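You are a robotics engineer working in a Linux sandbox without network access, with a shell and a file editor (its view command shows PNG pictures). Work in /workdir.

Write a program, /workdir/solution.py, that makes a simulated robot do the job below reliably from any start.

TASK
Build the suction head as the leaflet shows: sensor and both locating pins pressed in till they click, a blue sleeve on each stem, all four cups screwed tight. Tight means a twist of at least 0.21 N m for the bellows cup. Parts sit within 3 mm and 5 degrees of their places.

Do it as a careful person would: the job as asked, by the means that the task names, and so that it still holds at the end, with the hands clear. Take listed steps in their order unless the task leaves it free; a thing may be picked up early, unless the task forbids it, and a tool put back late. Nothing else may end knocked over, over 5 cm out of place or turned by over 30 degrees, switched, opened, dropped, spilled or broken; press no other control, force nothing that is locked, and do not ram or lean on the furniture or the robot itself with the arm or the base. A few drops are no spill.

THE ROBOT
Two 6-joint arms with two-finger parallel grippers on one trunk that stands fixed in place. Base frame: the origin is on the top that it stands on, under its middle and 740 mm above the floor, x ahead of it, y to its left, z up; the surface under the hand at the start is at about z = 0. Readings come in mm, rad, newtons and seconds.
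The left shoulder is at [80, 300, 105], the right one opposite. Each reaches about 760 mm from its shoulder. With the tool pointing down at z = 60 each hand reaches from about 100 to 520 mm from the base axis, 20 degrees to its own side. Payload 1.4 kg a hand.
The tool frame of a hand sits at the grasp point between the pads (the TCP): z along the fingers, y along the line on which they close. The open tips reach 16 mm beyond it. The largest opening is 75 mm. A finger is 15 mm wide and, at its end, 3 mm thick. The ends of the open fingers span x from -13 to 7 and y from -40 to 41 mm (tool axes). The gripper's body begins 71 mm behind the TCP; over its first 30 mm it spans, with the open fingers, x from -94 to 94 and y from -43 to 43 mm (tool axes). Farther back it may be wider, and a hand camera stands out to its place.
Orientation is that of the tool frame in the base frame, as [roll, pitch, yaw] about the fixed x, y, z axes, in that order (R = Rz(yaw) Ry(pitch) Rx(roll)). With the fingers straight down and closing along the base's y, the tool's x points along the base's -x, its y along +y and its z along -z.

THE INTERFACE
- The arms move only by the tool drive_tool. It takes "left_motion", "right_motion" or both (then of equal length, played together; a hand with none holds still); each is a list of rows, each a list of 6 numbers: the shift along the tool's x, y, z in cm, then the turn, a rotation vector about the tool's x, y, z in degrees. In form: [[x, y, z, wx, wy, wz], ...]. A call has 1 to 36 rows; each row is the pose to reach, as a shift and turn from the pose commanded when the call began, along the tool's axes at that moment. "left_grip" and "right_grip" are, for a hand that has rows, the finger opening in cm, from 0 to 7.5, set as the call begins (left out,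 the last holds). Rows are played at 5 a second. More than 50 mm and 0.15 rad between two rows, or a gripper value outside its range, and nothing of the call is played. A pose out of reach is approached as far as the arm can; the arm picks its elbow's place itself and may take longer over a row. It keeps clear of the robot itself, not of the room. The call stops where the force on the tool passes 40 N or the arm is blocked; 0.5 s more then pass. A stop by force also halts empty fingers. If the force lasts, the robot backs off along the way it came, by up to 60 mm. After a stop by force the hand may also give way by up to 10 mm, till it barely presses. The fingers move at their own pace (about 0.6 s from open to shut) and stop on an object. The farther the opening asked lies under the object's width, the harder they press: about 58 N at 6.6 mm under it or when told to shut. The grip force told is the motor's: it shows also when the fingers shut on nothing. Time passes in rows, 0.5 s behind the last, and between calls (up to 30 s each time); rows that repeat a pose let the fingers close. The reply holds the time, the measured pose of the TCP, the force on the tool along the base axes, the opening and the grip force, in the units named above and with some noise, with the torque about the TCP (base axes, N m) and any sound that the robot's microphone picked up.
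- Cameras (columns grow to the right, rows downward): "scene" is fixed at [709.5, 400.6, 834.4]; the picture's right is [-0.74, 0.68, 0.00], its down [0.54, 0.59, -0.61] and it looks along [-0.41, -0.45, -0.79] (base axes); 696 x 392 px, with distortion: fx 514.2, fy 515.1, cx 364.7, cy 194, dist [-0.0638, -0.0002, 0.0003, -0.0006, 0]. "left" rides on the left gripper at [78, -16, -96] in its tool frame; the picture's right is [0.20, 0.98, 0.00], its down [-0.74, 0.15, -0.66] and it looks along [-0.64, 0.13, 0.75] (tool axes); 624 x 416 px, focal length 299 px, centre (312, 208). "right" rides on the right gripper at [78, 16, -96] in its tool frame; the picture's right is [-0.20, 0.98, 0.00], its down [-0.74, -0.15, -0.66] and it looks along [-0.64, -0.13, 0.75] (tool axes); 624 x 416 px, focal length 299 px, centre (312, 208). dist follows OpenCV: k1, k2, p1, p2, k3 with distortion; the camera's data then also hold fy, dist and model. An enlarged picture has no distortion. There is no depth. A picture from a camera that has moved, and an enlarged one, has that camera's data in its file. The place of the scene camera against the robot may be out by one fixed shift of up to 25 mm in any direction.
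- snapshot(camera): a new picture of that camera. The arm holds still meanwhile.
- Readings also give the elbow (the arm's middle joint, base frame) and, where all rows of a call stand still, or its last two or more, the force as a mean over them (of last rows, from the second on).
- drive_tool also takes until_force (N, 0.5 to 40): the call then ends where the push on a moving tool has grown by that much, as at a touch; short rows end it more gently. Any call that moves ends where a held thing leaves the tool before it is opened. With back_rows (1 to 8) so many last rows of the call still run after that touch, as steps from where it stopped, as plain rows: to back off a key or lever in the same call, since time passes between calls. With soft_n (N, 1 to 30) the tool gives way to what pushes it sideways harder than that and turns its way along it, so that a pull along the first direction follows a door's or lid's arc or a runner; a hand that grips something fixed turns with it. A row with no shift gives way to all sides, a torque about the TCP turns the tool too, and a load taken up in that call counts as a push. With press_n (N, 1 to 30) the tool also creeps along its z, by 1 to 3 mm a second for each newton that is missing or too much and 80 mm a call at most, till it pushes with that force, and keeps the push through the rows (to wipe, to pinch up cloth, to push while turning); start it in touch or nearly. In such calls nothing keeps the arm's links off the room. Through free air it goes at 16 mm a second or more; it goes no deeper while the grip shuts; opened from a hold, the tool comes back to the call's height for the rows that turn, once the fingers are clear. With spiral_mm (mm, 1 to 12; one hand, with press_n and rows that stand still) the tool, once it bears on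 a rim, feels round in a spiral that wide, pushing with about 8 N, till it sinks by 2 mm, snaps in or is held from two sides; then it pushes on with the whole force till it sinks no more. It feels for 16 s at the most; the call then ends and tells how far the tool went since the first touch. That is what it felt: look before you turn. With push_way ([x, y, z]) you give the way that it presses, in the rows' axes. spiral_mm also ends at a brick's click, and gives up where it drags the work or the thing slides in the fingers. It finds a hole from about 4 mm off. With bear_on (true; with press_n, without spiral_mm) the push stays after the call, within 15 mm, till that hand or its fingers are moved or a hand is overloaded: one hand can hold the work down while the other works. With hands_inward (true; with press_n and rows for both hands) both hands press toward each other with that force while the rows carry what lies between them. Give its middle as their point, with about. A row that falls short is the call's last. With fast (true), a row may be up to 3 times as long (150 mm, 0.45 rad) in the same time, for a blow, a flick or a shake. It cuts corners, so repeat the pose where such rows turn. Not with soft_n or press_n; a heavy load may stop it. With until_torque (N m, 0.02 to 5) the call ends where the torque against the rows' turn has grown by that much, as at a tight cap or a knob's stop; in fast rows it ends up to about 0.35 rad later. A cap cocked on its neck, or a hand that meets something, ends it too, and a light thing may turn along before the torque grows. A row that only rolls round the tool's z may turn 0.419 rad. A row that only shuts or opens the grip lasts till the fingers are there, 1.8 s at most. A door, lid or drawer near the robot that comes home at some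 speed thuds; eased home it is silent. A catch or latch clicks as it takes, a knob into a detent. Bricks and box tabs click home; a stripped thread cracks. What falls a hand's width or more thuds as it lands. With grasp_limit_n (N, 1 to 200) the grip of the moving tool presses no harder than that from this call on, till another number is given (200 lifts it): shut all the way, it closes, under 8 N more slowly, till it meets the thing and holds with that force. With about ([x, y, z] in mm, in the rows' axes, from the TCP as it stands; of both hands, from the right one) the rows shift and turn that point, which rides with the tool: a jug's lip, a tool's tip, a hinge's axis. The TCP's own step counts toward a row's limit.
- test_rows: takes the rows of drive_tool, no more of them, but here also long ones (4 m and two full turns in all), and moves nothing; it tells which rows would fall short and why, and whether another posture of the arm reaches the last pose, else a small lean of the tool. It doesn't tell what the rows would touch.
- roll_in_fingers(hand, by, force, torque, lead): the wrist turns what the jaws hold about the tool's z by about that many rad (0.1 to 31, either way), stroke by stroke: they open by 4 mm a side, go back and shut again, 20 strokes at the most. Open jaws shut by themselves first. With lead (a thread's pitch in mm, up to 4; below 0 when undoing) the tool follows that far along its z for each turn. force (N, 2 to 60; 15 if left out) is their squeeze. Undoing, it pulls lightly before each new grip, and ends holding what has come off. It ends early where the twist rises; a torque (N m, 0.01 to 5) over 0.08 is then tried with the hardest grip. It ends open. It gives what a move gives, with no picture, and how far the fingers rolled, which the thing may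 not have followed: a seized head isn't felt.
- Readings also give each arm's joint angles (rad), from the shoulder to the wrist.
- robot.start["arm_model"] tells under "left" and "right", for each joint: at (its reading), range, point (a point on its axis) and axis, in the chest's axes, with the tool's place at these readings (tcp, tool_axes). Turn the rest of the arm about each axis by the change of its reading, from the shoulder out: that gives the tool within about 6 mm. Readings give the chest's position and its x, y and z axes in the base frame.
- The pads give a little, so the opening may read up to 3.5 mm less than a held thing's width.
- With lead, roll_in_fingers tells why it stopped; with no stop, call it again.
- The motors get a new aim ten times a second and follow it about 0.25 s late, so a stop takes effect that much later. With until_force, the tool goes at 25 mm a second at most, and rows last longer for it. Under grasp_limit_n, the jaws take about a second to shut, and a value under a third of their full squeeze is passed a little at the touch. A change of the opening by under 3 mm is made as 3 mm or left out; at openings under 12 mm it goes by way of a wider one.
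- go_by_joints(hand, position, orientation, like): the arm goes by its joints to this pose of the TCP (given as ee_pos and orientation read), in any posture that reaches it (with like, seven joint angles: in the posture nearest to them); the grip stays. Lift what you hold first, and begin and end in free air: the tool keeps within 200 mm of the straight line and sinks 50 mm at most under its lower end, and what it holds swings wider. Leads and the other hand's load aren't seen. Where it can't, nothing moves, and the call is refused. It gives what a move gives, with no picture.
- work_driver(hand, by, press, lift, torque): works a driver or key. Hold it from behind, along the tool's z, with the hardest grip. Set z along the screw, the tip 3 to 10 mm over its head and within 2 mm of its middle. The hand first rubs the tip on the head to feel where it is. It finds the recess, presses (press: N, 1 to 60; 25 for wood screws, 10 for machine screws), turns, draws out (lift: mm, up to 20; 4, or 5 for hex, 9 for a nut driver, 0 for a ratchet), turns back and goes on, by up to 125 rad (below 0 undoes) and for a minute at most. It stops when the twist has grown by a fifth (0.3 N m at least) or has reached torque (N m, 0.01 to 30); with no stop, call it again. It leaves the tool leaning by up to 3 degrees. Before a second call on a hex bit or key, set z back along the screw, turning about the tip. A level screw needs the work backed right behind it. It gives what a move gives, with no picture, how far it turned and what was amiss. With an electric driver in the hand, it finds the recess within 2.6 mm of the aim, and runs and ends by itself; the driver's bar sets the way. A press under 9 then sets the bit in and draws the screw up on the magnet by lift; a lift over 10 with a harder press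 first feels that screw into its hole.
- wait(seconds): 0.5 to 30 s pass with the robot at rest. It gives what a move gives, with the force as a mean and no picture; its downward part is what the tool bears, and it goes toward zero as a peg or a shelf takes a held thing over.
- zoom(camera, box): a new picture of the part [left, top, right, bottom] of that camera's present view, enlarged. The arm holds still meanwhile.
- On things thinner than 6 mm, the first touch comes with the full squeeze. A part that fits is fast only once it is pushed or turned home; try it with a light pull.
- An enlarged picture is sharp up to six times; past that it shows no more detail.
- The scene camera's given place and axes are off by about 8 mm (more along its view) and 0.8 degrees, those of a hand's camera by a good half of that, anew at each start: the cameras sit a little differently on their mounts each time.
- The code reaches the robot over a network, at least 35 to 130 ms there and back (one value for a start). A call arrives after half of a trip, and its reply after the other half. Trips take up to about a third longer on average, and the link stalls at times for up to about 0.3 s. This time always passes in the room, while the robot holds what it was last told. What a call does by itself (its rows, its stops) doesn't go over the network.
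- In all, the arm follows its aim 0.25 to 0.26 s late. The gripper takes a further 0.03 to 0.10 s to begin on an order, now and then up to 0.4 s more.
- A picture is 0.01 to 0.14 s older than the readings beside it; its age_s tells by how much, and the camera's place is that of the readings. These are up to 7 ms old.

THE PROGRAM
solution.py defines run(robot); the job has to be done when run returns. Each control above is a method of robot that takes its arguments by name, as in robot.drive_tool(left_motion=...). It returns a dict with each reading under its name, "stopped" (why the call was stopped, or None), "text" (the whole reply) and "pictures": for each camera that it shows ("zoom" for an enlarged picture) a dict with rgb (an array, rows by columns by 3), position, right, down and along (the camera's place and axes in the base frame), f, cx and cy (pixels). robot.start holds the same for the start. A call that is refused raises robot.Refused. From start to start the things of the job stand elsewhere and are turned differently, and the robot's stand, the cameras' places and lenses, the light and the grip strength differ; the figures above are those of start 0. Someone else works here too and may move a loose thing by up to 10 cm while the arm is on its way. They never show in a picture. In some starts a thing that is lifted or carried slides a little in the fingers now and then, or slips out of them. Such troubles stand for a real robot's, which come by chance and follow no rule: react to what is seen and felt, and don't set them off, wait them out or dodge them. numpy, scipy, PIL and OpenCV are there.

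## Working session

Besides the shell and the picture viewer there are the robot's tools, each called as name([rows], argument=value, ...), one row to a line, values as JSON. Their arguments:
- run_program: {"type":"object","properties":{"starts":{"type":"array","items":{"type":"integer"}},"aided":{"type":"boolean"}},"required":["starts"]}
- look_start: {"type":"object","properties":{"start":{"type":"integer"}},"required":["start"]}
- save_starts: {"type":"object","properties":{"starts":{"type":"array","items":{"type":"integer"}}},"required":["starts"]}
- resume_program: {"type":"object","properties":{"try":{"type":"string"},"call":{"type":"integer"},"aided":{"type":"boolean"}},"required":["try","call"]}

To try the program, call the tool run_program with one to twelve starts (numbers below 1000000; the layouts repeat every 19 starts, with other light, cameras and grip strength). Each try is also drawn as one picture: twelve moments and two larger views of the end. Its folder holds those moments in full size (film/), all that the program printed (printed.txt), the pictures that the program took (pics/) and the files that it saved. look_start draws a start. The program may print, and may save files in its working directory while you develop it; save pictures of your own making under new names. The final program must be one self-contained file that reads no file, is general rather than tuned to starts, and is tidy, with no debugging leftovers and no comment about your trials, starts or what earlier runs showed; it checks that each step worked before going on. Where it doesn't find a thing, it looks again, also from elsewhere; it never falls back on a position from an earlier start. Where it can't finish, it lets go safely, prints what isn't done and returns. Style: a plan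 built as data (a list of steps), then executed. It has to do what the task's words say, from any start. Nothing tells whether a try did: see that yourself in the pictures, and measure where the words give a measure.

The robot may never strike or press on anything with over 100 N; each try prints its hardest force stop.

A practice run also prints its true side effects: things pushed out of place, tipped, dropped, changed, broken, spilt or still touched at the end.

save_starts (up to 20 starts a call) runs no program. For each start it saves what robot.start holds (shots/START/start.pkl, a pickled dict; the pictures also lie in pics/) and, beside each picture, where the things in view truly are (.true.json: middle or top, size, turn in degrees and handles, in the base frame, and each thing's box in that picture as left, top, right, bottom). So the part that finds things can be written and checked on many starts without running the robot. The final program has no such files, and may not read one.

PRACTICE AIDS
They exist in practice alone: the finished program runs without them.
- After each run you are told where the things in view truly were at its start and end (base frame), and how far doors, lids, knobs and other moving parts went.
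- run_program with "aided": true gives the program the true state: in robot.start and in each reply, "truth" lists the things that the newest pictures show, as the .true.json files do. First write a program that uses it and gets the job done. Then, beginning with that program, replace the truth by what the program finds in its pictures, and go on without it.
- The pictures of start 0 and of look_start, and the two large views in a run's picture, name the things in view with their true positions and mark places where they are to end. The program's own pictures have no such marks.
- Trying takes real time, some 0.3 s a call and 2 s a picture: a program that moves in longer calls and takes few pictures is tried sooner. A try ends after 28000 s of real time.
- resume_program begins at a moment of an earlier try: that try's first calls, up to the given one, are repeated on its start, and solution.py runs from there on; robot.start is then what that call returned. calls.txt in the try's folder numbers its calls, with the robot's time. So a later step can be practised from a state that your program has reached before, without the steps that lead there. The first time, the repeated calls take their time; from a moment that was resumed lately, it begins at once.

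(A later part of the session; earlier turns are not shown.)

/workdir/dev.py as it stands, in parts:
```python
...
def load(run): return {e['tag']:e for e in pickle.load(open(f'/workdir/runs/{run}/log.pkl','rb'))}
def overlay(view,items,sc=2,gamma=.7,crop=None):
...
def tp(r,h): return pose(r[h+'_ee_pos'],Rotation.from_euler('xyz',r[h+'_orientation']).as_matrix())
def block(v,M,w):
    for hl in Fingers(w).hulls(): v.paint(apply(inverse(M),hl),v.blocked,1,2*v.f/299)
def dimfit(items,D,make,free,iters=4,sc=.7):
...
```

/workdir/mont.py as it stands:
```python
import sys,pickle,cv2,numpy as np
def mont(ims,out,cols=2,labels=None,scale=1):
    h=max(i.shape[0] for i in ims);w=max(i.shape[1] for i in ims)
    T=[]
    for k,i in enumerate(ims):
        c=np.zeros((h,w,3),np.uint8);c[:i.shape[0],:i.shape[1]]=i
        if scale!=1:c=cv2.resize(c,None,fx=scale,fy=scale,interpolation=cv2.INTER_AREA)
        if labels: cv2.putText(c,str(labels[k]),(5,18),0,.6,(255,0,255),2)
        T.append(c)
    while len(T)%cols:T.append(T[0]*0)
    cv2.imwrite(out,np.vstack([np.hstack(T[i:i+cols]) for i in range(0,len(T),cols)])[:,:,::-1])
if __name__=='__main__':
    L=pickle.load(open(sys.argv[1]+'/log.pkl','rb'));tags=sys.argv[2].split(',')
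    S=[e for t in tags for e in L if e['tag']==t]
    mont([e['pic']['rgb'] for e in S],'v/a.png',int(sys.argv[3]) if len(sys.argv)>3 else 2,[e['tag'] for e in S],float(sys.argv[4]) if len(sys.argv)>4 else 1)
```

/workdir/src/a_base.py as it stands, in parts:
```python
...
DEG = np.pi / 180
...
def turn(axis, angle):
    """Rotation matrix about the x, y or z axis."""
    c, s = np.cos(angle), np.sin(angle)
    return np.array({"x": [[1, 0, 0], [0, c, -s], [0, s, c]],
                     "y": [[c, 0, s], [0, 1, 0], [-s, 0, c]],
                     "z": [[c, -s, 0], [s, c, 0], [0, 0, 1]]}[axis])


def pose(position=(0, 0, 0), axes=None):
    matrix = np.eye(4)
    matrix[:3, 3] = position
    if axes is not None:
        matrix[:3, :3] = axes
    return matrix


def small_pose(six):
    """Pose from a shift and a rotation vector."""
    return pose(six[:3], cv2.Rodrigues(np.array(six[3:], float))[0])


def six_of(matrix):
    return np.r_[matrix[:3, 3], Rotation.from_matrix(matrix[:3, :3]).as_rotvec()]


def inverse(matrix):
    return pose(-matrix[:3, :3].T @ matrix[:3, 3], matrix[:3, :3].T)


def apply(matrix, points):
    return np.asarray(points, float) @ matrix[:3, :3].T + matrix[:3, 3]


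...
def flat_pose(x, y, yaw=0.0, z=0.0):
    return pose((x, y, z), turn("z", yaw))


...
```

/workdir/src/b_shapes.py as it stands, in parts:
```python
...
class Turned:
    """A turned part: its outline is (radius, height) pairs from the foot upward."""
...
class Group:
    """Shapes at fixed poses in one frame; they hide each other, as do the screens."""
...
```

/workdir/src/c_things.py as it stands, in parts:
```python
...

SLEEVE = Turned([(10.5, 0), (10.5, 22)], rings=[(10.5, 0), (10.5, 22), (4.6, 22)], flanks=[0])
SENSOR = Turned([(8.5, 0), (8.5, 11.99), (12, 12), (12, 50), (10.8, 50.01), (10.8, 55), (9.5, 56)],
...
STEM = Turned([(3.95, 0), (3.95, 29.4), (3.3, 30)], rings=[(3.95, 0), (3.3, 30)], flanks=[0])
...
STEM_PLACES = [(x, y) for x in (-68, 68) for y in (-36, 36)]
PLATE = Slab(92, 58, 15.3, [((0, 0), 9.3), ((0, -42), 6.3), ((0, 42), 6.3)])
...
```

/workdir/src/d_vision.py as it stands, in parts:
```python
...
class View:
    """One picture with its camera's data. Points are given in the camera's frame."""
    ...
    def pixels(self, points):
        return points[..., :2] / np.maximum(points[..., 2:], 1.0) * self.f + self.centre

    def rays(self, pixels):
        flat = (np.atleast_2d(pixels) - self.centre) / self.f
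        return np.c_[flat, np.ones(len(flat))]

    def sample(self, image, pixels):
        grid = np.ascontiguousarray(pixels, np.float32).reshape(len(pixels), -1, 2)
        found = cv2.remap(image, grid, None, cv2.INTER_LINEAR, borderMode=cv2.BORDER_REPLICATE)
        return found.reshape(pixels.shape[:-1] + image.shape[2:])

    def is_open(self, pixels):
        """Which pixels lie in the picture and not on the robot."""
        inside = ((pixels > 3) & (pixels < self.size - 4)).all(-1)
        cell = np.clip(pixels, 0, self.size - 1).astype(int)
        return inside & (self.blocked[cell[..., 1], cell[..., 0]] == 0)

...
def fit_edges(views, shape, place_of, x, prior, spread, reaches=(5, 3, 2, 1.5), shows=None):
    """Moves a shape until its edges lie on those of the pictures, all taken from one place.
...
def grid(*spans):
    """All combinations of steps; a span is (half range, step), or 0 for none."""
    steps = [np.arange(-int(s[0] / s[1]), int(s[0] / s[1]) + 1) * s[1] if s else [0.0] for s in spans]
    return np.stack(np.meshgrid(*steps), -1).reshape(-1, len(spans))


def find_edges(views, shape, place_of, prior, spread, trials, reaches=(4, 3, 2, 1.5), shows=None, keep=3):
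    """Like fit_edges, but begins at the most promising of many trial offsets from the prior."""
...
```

View /workdir/v/maps.png

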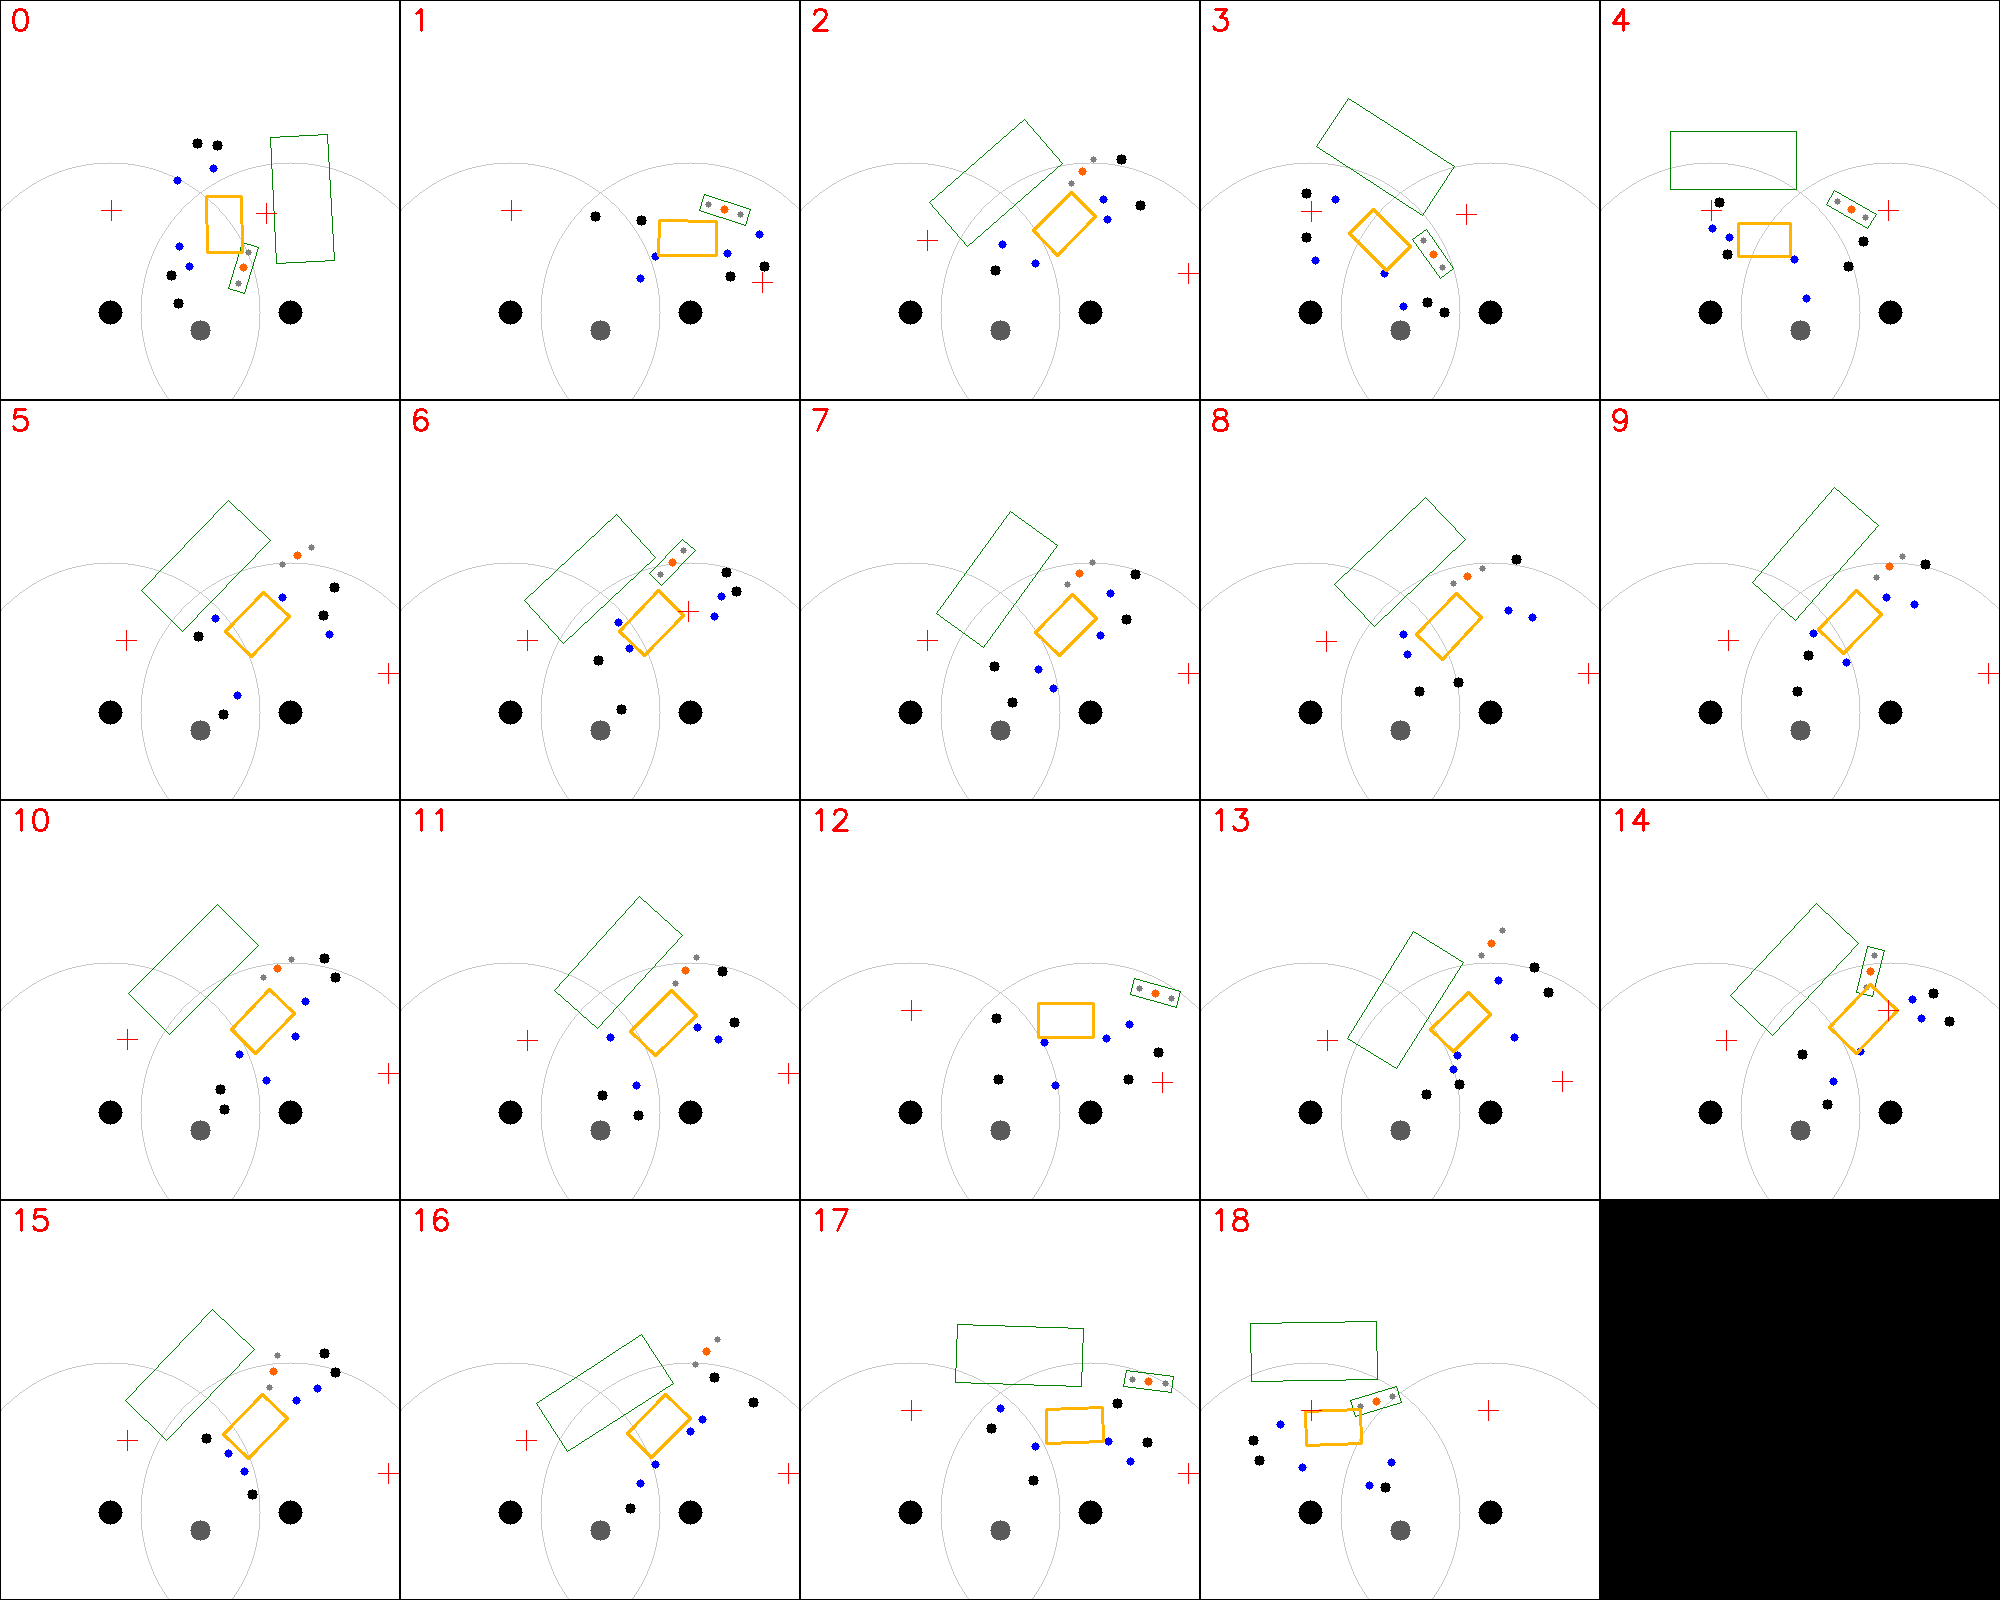

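```bash
cd /workdir && python -c "
import pickle,numpy as np
from mont import mont
S=[19,21,22,23,25,26,27,31,33,35,36,37]
mont([pickle.load(open(f'shots/{s}/start.pkl','rb'))['pictures']['scene']['rgb'] for s in S],'v/a.png',3,S)
"
```

```text
(no output)
```

View /workdir/v/a.png

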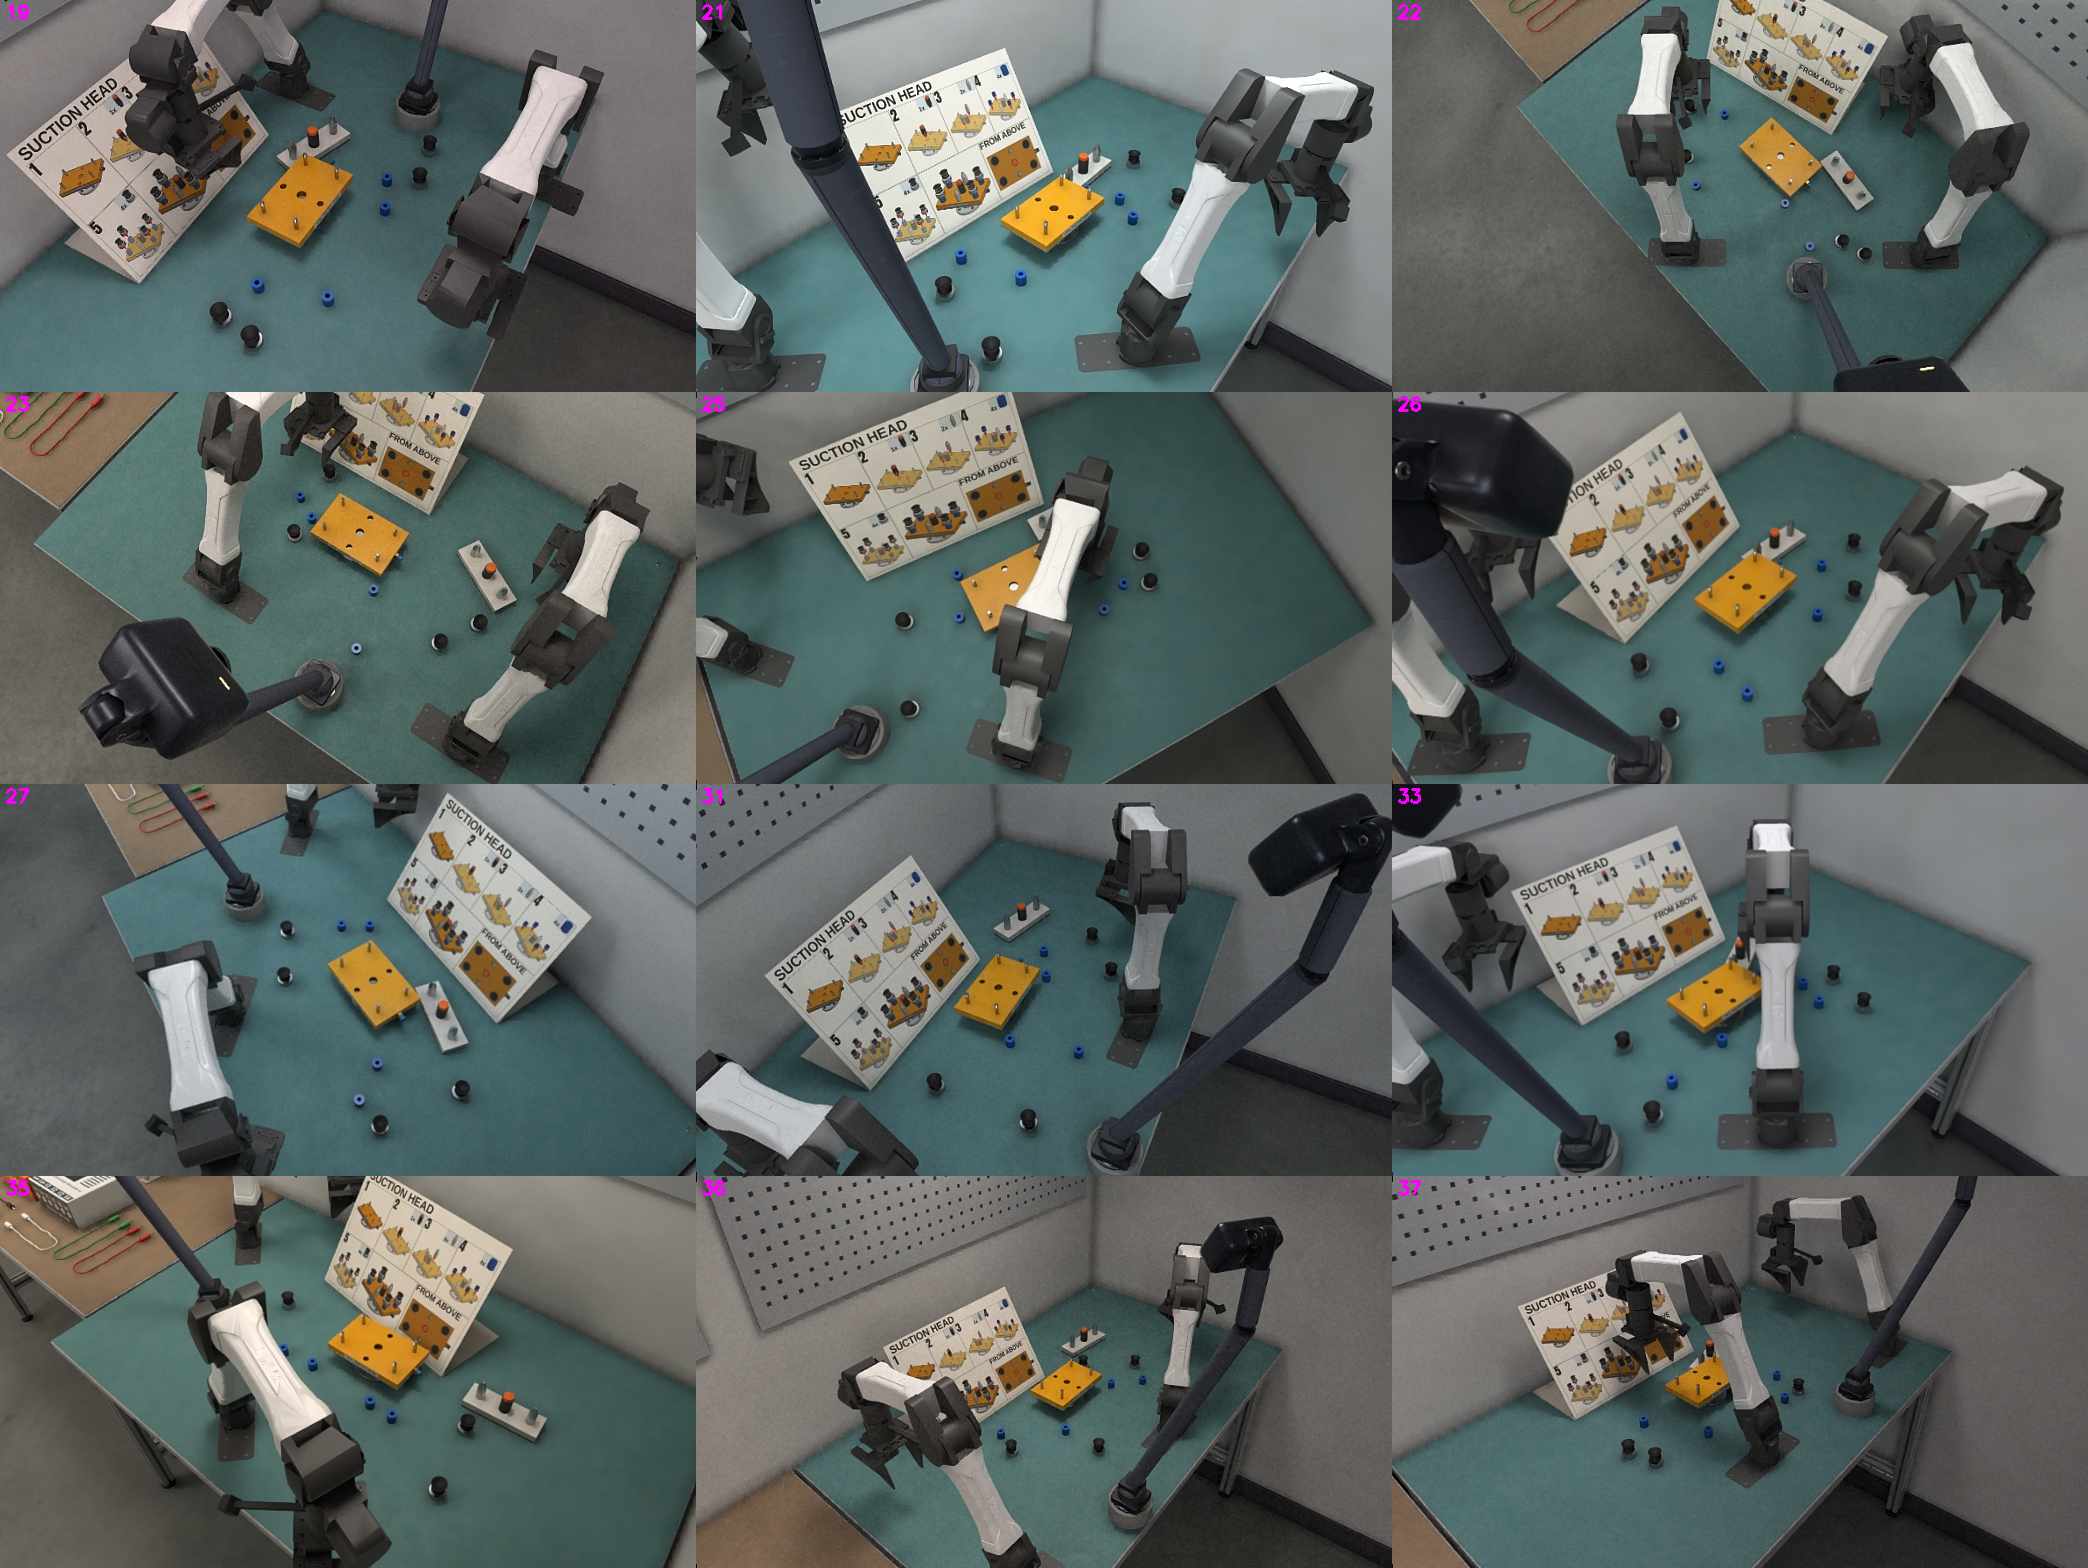

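```bash
cd /workdir && python -c "
from dev import *
L=load('006_start1');print(list(L));K=load('004_start1');print(list(K))
T=['cup1','cup4','cup5','cup9']
mont([(255*(L[t]['pic']['rgb']/255.)**.6).astype(np.uint8) for t in T if t in L],'v/a.png',2,T)
"; cat e3.py | head -60
```

```text
['sen0', 'sen1', 'sen2', 'sen3', 'sen4', 'sen5', 'sen6', 'sen7', 'sen8', 'sen9', 'pin0', 'pin1', 'pin2', 'pin3', 'pin4', 'pin5', 'pin6', 'pin7', 'pin8', 'pin9', 'slv0', 'slv1', 'slv2', 'slv3', 'slv4', 'slv5', 'slv6', 'slv7', 'slv8', 'slv9', 'cup0', 'cup1', 'cup2', 'cup3', 'cup4', 'cup5', 'cup6', 'cup7', 'cup8', 'cup9']
['m0', 'z0', 'm1', 'm2', 'sc2', 'm3', 'm4', 'm5', 'sc5', 'm6', 'm7', 'm8', 'm9', 'z9', 'm10', 'm11', 'z11', 'm12', 'm13', 'z13']
def run(robot):
    x=X(robot,'right'); x.show('start')
    E=Rot.from_rotvec(np.radians([1.8,-2.5,-1.6])).as_matrix()
    def go(p,yw=0,n=2,**k):
        for i in range(n): x.to(np.array(p)-[0,-1,4],E.T@toolR(yw),**k)
    def tail(): print('   ',[l for l in x.last['text'].split('\n') if not l.startswith(('left_','right_','chest','t:','right joints'))])
    p,R=x.pose();x.to(p+[0,0,35]);go([340,-416,140],n=1)
    B=[230,80,410,200]
    for name,src,zg,dst,zb in(('sen',(401,-416),52,(318.3,-290.7),59+44),('pin',(384,-468),48,(318.3+42,-290.7),59+40),('slv',(255,-426),21,(318.3+36,-290.7-68),59+28+21),('cup',(177,-436),19,(318.3+36,-290.7-68),59+28+19)):
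        go([*src,135],n=1,grip=55);go([*src,zg+30]);x.snap(name+'0');go([*src,zg]);x.snap(name+'1',box=B)
        x.rel([0,0,0],grip=0,hold=5);x.show(name+' grip');x.snap(name+'2',box=B)
        p,R=x.pose();x.to(p+[0,0,30],step=8);x.show('lift');tail();x.snap(name+'3',box=B)
        go([*src,140],n=1);go([*dst,145],n=1);go([*dst,zb+10]);x.snap(name+'4');x.snap(name+'5',box=B);x.show('hover')
        x.rel([0,0,25],step=4,until_force=6);x.show('touch');tail();x.snap(name+'6',box=B)
        x.rel([0,0,0],hold=8,press_n=20 if name in('sen','pin') else 8,spiral_mm=5);x.show('spiral');tail();x.snap(name+'7',box=B)
        if name=='cup':
            for k in range(2):
                x.last=robot.roll_in_fingers(hand='right',by=20,force=15,torque=0.28,lead=1.25);x.show('roll');tail()
        x.rel([0,0,0],grip=45,hold=3);x.snap(name+'8',box=B)
        go([*dst,140],n=1);x.snap(name+'9')
    x.save()
```

View /workdir/v/a.png

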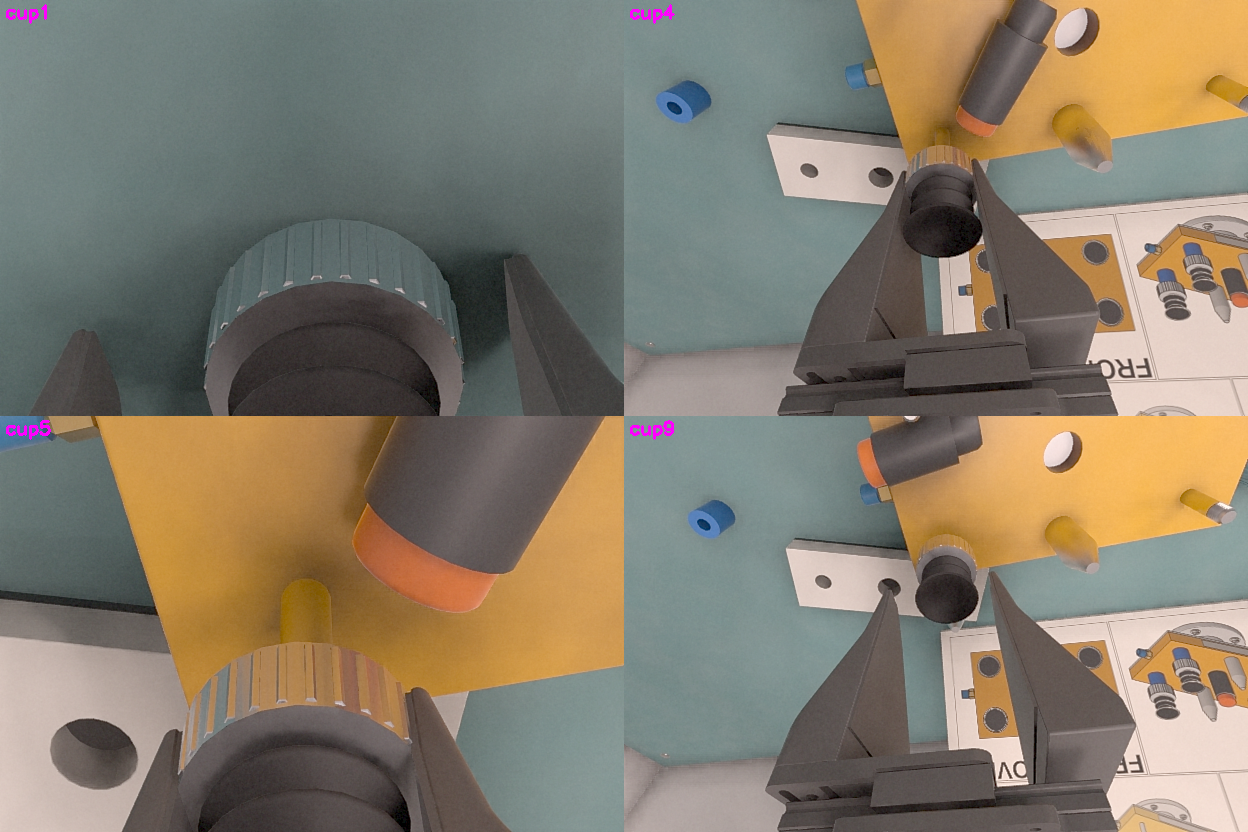

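```bash
cd /workdir && cat > f8.py <<'E'
from dev import *
L=load('006_start1');K=load('004_start1');M=pickle.load(open('v/M1.pkl','rb'))
E=pose((0,0,0),Rotation.from_rotvec(np.radians([1.7,-2.3,-1.6])).as_matrix())
def cam(r):
    T=tp(r,'right');return pose(T[:3,3]+[0,-1,3],E[:3,:3]@T[:3,:3])@M
G=Group([(PLATE,np.eye(4))]+[(STEM,pose((*p,0))) for p in STEM_PLACES])
e=L['cup9'];v=View(e['pic']);block(v,M,e['read']['right_width']);C=cam(e['read']);Pl=flat_pose(318.2,-289.8,-90*DEG,58)
f=fit_edges([v],G,lambda x:inverse(C)@Pl@small_pose(x),np.zeros(6),np.zeros(6),np.array([5,5,5,.02,.02,.02]),(8,6,4,3,2,1.5));print(f.x,f.share)
pc=f.place@pose((68,36,22))
def make(D): return Turned([(D[0],0),(D[0],D[1]),(8,D[1]+.01),(D[2],D[3]),(9,21.5),(D[7],D[8]),(9,30),(D[4],D[6]-.5),(D[4],37.5)],[(D[0],0),(D[5],D[1]),(D[2],D[3]),(D[7],D[8]),(D[4],D[6])],[0])
D=[15.7,13,12.8,18.4,14.8,15.3,36.8,12.8,26]
def standing(L,tags,P,shape):
    vs=[View(L[t]['pic']) for t in tags];r=L[tags[0]]['read']
    for v in vs:block(v,M,r['right_width'])
    C=cam(r);po=lambda x:inverse(C)@pose(P)@small_pose(np.r_[x,0]);sp=np.array([5,5,4,.015,.015])
    f=find_edges(vs,shape,po,np.zeros(5),sp,grid((10,.7),(10,.7),(4,4),0,0))
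    return dict(views=vs,place_of=po,x=f.x,prior=np.zeros(5),spread=sp)
def held(tags,foot,shape):
    vs=[View(L[t]['pic']) for t in tags];r=L[tags[0]]['read'];w=r['right_width']
    def shows(P):
        Q=apply(M,P);return (np.abs(Q[:,1])<w/2-1.5)|(Q[:,2]>18)|(Q[:,2]<-5)
    po=lambda x:inverse(M)@pose((x[0],x[1],foot+x[2]),turn('y',x[3])@turn('x',np.pi+x[4]));sp=np.array([4,.5,4,.04,.008])
    f=find_edges(vs,shape,po,np.zeros(5),sp,grid((6,.5),0,(6,.5),(.06,.03),0),shows=shows)
    return dict(views=vs,place_of=po,x=f.x,prior=np.zeros(5),spread=sp,shows=shows)
P=(177,-436,0)
I=[dict(views=[v],place_of=lambda x:pc@pose(x),x=np.zeros(3),prior=np.zeros(3),spread=np.full(3,.05)),standing(K,['m13','z13'],P,make(D)),standing(L,['cup0'],P,make(D)),standing(L,['cup1'],P,make(D)),held(['cup4','cup5'],19,make(D)),held(['cup3'],19,make(D))]
D=dimfit(I,D,make,range(9),8);print([i['x'] for i in I])
print('held on plate')
e=L['cup4'];v4=I[4]['views'][0];block(v4,M,28.6);C=cam(e['read']);g=fit_edges([v4],G,lambda x:inverse(C)@Pl@small_pose(x),np.zeros(6),np.zeros(6),np.array([5,5,5,.02,.02,.02]),(8,6,4,3,2,1.5));print(g.share,six_of(inverse(g.place)@I[4]['fit'].place));v4.blocked[:]=0
mont([overlay(i['views'][k],[(make(D),i['fit'].place)],sc,.5,crop=500) for i,k,sc in((I[0],0,5),(I[1],1,1.5),(I[2],0,4.5),(I[3],0,1.3),(I[4],0,4),(I[4],1,1.3))],'v/a.png',3)
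E
python f8.py
```

```text
[-0.08 -1.85  4.   -0.01  0.01  0.  ] 0.7092198581560284
dims [15.94 14.31 12.85 17.87 14.8  15.9  37.15 12.95 26.08] sd [0.04 0.08 0.03 0.09 0.03 0.03 0.1  0.05 0.13] shares [0.84 0.83 0.7  0.7  0.83 0.91]
[array([0.07, 0.04, 0.02]), array([-2.43,  8.47,  4.11,  0.03,  0.02]), array([-1.64,  4.72,  3.89,  0.02,  0.01]), array([-1.03,  4.05,  3.8 ,  0.02,  0.02]), array([-0.32, -0.05, -2.45,  0.01,  0.  ]), array([-0.11, -0.03, -2.85,  0.01,  0.  ])]
held on plate
0.743801652892562 [69.06 38.17 37.08  0.01 -0.01 -1.57]
```

View /workdir/v/a.png

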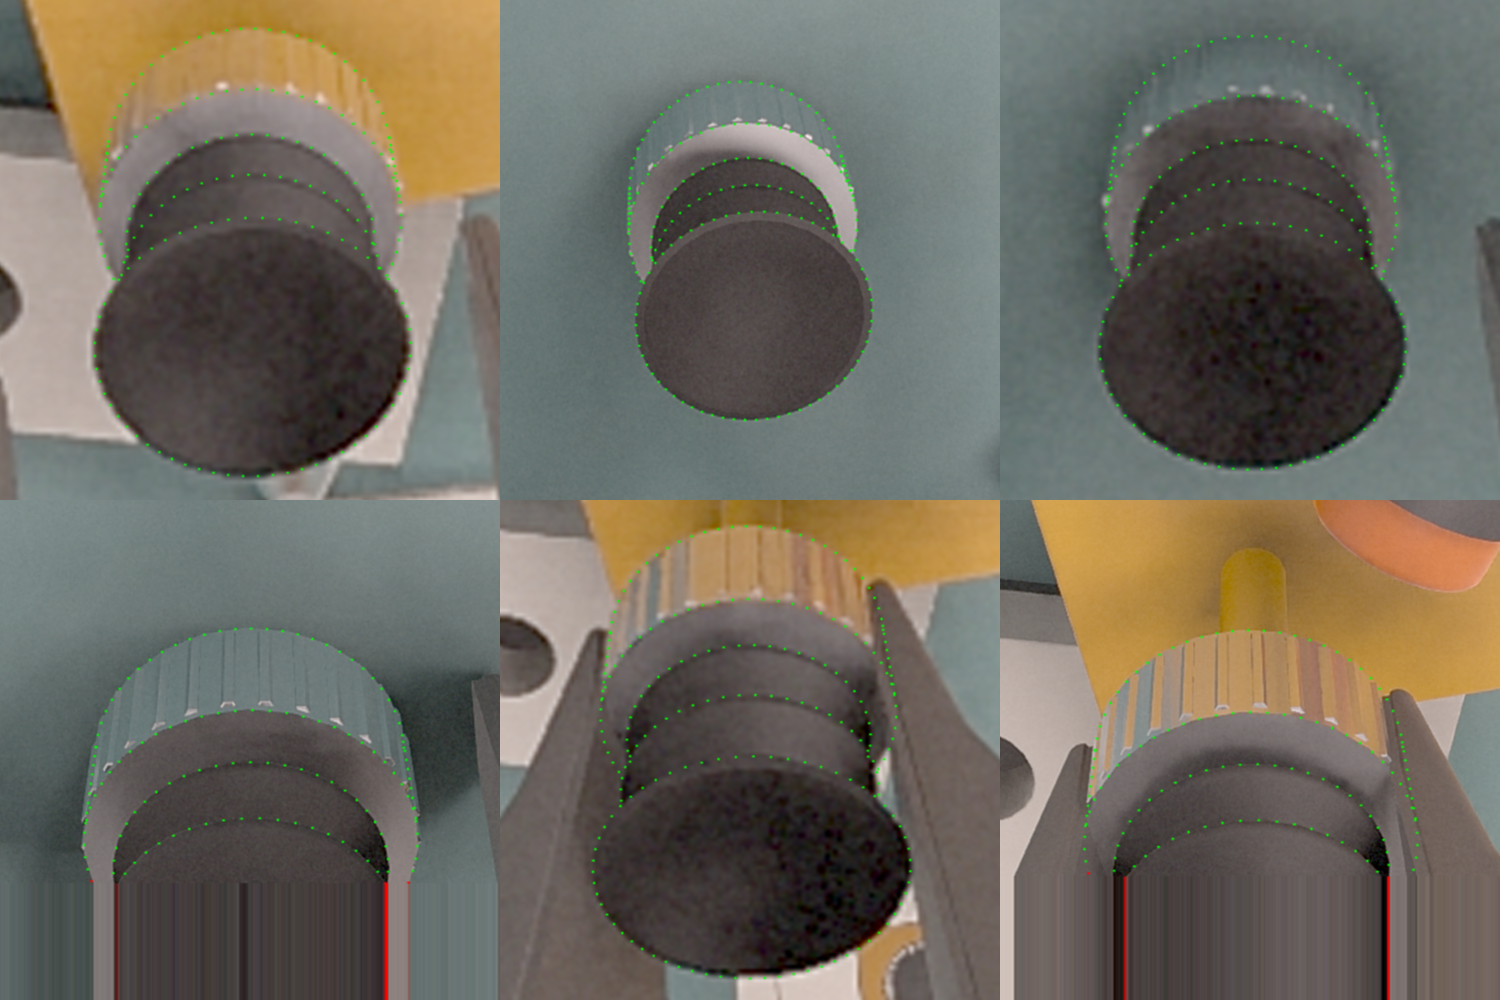

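```bash
cd /workdir && python - <<'E'
import re
s=open('src/c_things.py').read()
a=s.index('SLEEVE = ');b=s.index('STEM = ')
s=s[:a]+'''SLEEVE = Turned([(10.5, 0), (10.5, 22)], rings=[(10.5, 0), (10.5, 22), (4.5, 22)], flanks=[0])
SENSOR = Turned([(8, 0), (9, 1), (9, 11.99), (12, 12), (12, 49.5), (10.6, 49.51), (10.6, 55), (9.5, 56)],
                rings=[(9, 1), (12, 12), (10.6, 55)], flanks=[1, 3])
PIN = Turned([(4.5, 0), (6, 2), (6, 11.99), (9, 12), (9, 42), (3, 58)],
             rings=[(6, 2), (9, 12), (3, 58)], flanks=[1, 3, 4])
CUP = Turned([(15.9, 0), (15.9, 14.2), (9, 14.21), (12.9, 17.9), (9, 22), (12.9, 26), (9, 30), (14.8, 36.6),
              (14.8, 37.4)], rings=[(15.9, 0), (15.9, 14.2), (12.9, 17.9), (12.9, 26), (14.8, 37.1)], flanks=[0])
'''+s[b:]
open('src/c_things.py','w').write(s)
E
cat > t1.py <<'E'
from dev import *
def V(s): return View(pickle.load(open(f'shots/{s}/start.pkl','rb'))['pictures']['scene'])
for s,P in((31,[(419,356),(619,184),(664,91),(604,56),(555,70)]),(36,[(436,314),(549,152),(562,92),(542,67),(508,72)]),(37,[(466,205),(572,25)])):
    v=V(s);d=v.rays(np.array(P,float))@v.told[:3,:3].T;o=v.told[:3,3];print(o+d*(-o[1]/d[:,1:2]))
ims=[]
for s in range(19):
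    acc=[]
    for k in(s,s+19):
        v=V(k);g=np.mgrid[1100:-500:-4,800:-1000:-4].transpose(1,2,0);P=np.dstack([g,np.zeros(g.shape[:2])]);px=v.pixels(apply(inverse(v.told),P))
        im=v.sample(v.rgb,px)*v.is_open(px)[...,None];acc.append(im)
    t=[(a[...,1].astype(float)+8)/(a[...,0]+8.) for a in acc];im=np.where(((t[0]>t[1])|(acc[1].sum(2)==0))[...,None],acc[0],acc[1]).astype(np.uint8).copy()
    for y in(300,0,-300):cv2.circle(im,((800-y)//4,(1100-60*(y!=0))//4),6,(255,0,0),-1)
    for y in(300,-300):
        for r in(300,500):cv2.circle(im,((800-y)//4,(1100-60)//4),r//4,(255,255,0),1)
    ims.append(im)
mont(ims,'v/a.png',5,list(range(19)),.85)
E
python t1.py
```

```text
[[  18.8     0.     68.38]
 [-145.52    0.    552.41]
 [-144.71    0.    657.63]
 [ -92.27    0.    676.28]
 [ -58.78    0.    654.32]]
[[  -3.68    0.     98.07]
 [-151.88    0.    555.04]
 [-149.56    0.    648.33]
 [-115.76    0.    674.96]
 [ -69.52    0.    655.76]]
[[  38.34    0.     44.72]
 [-124.27    0.    523.75]]
```

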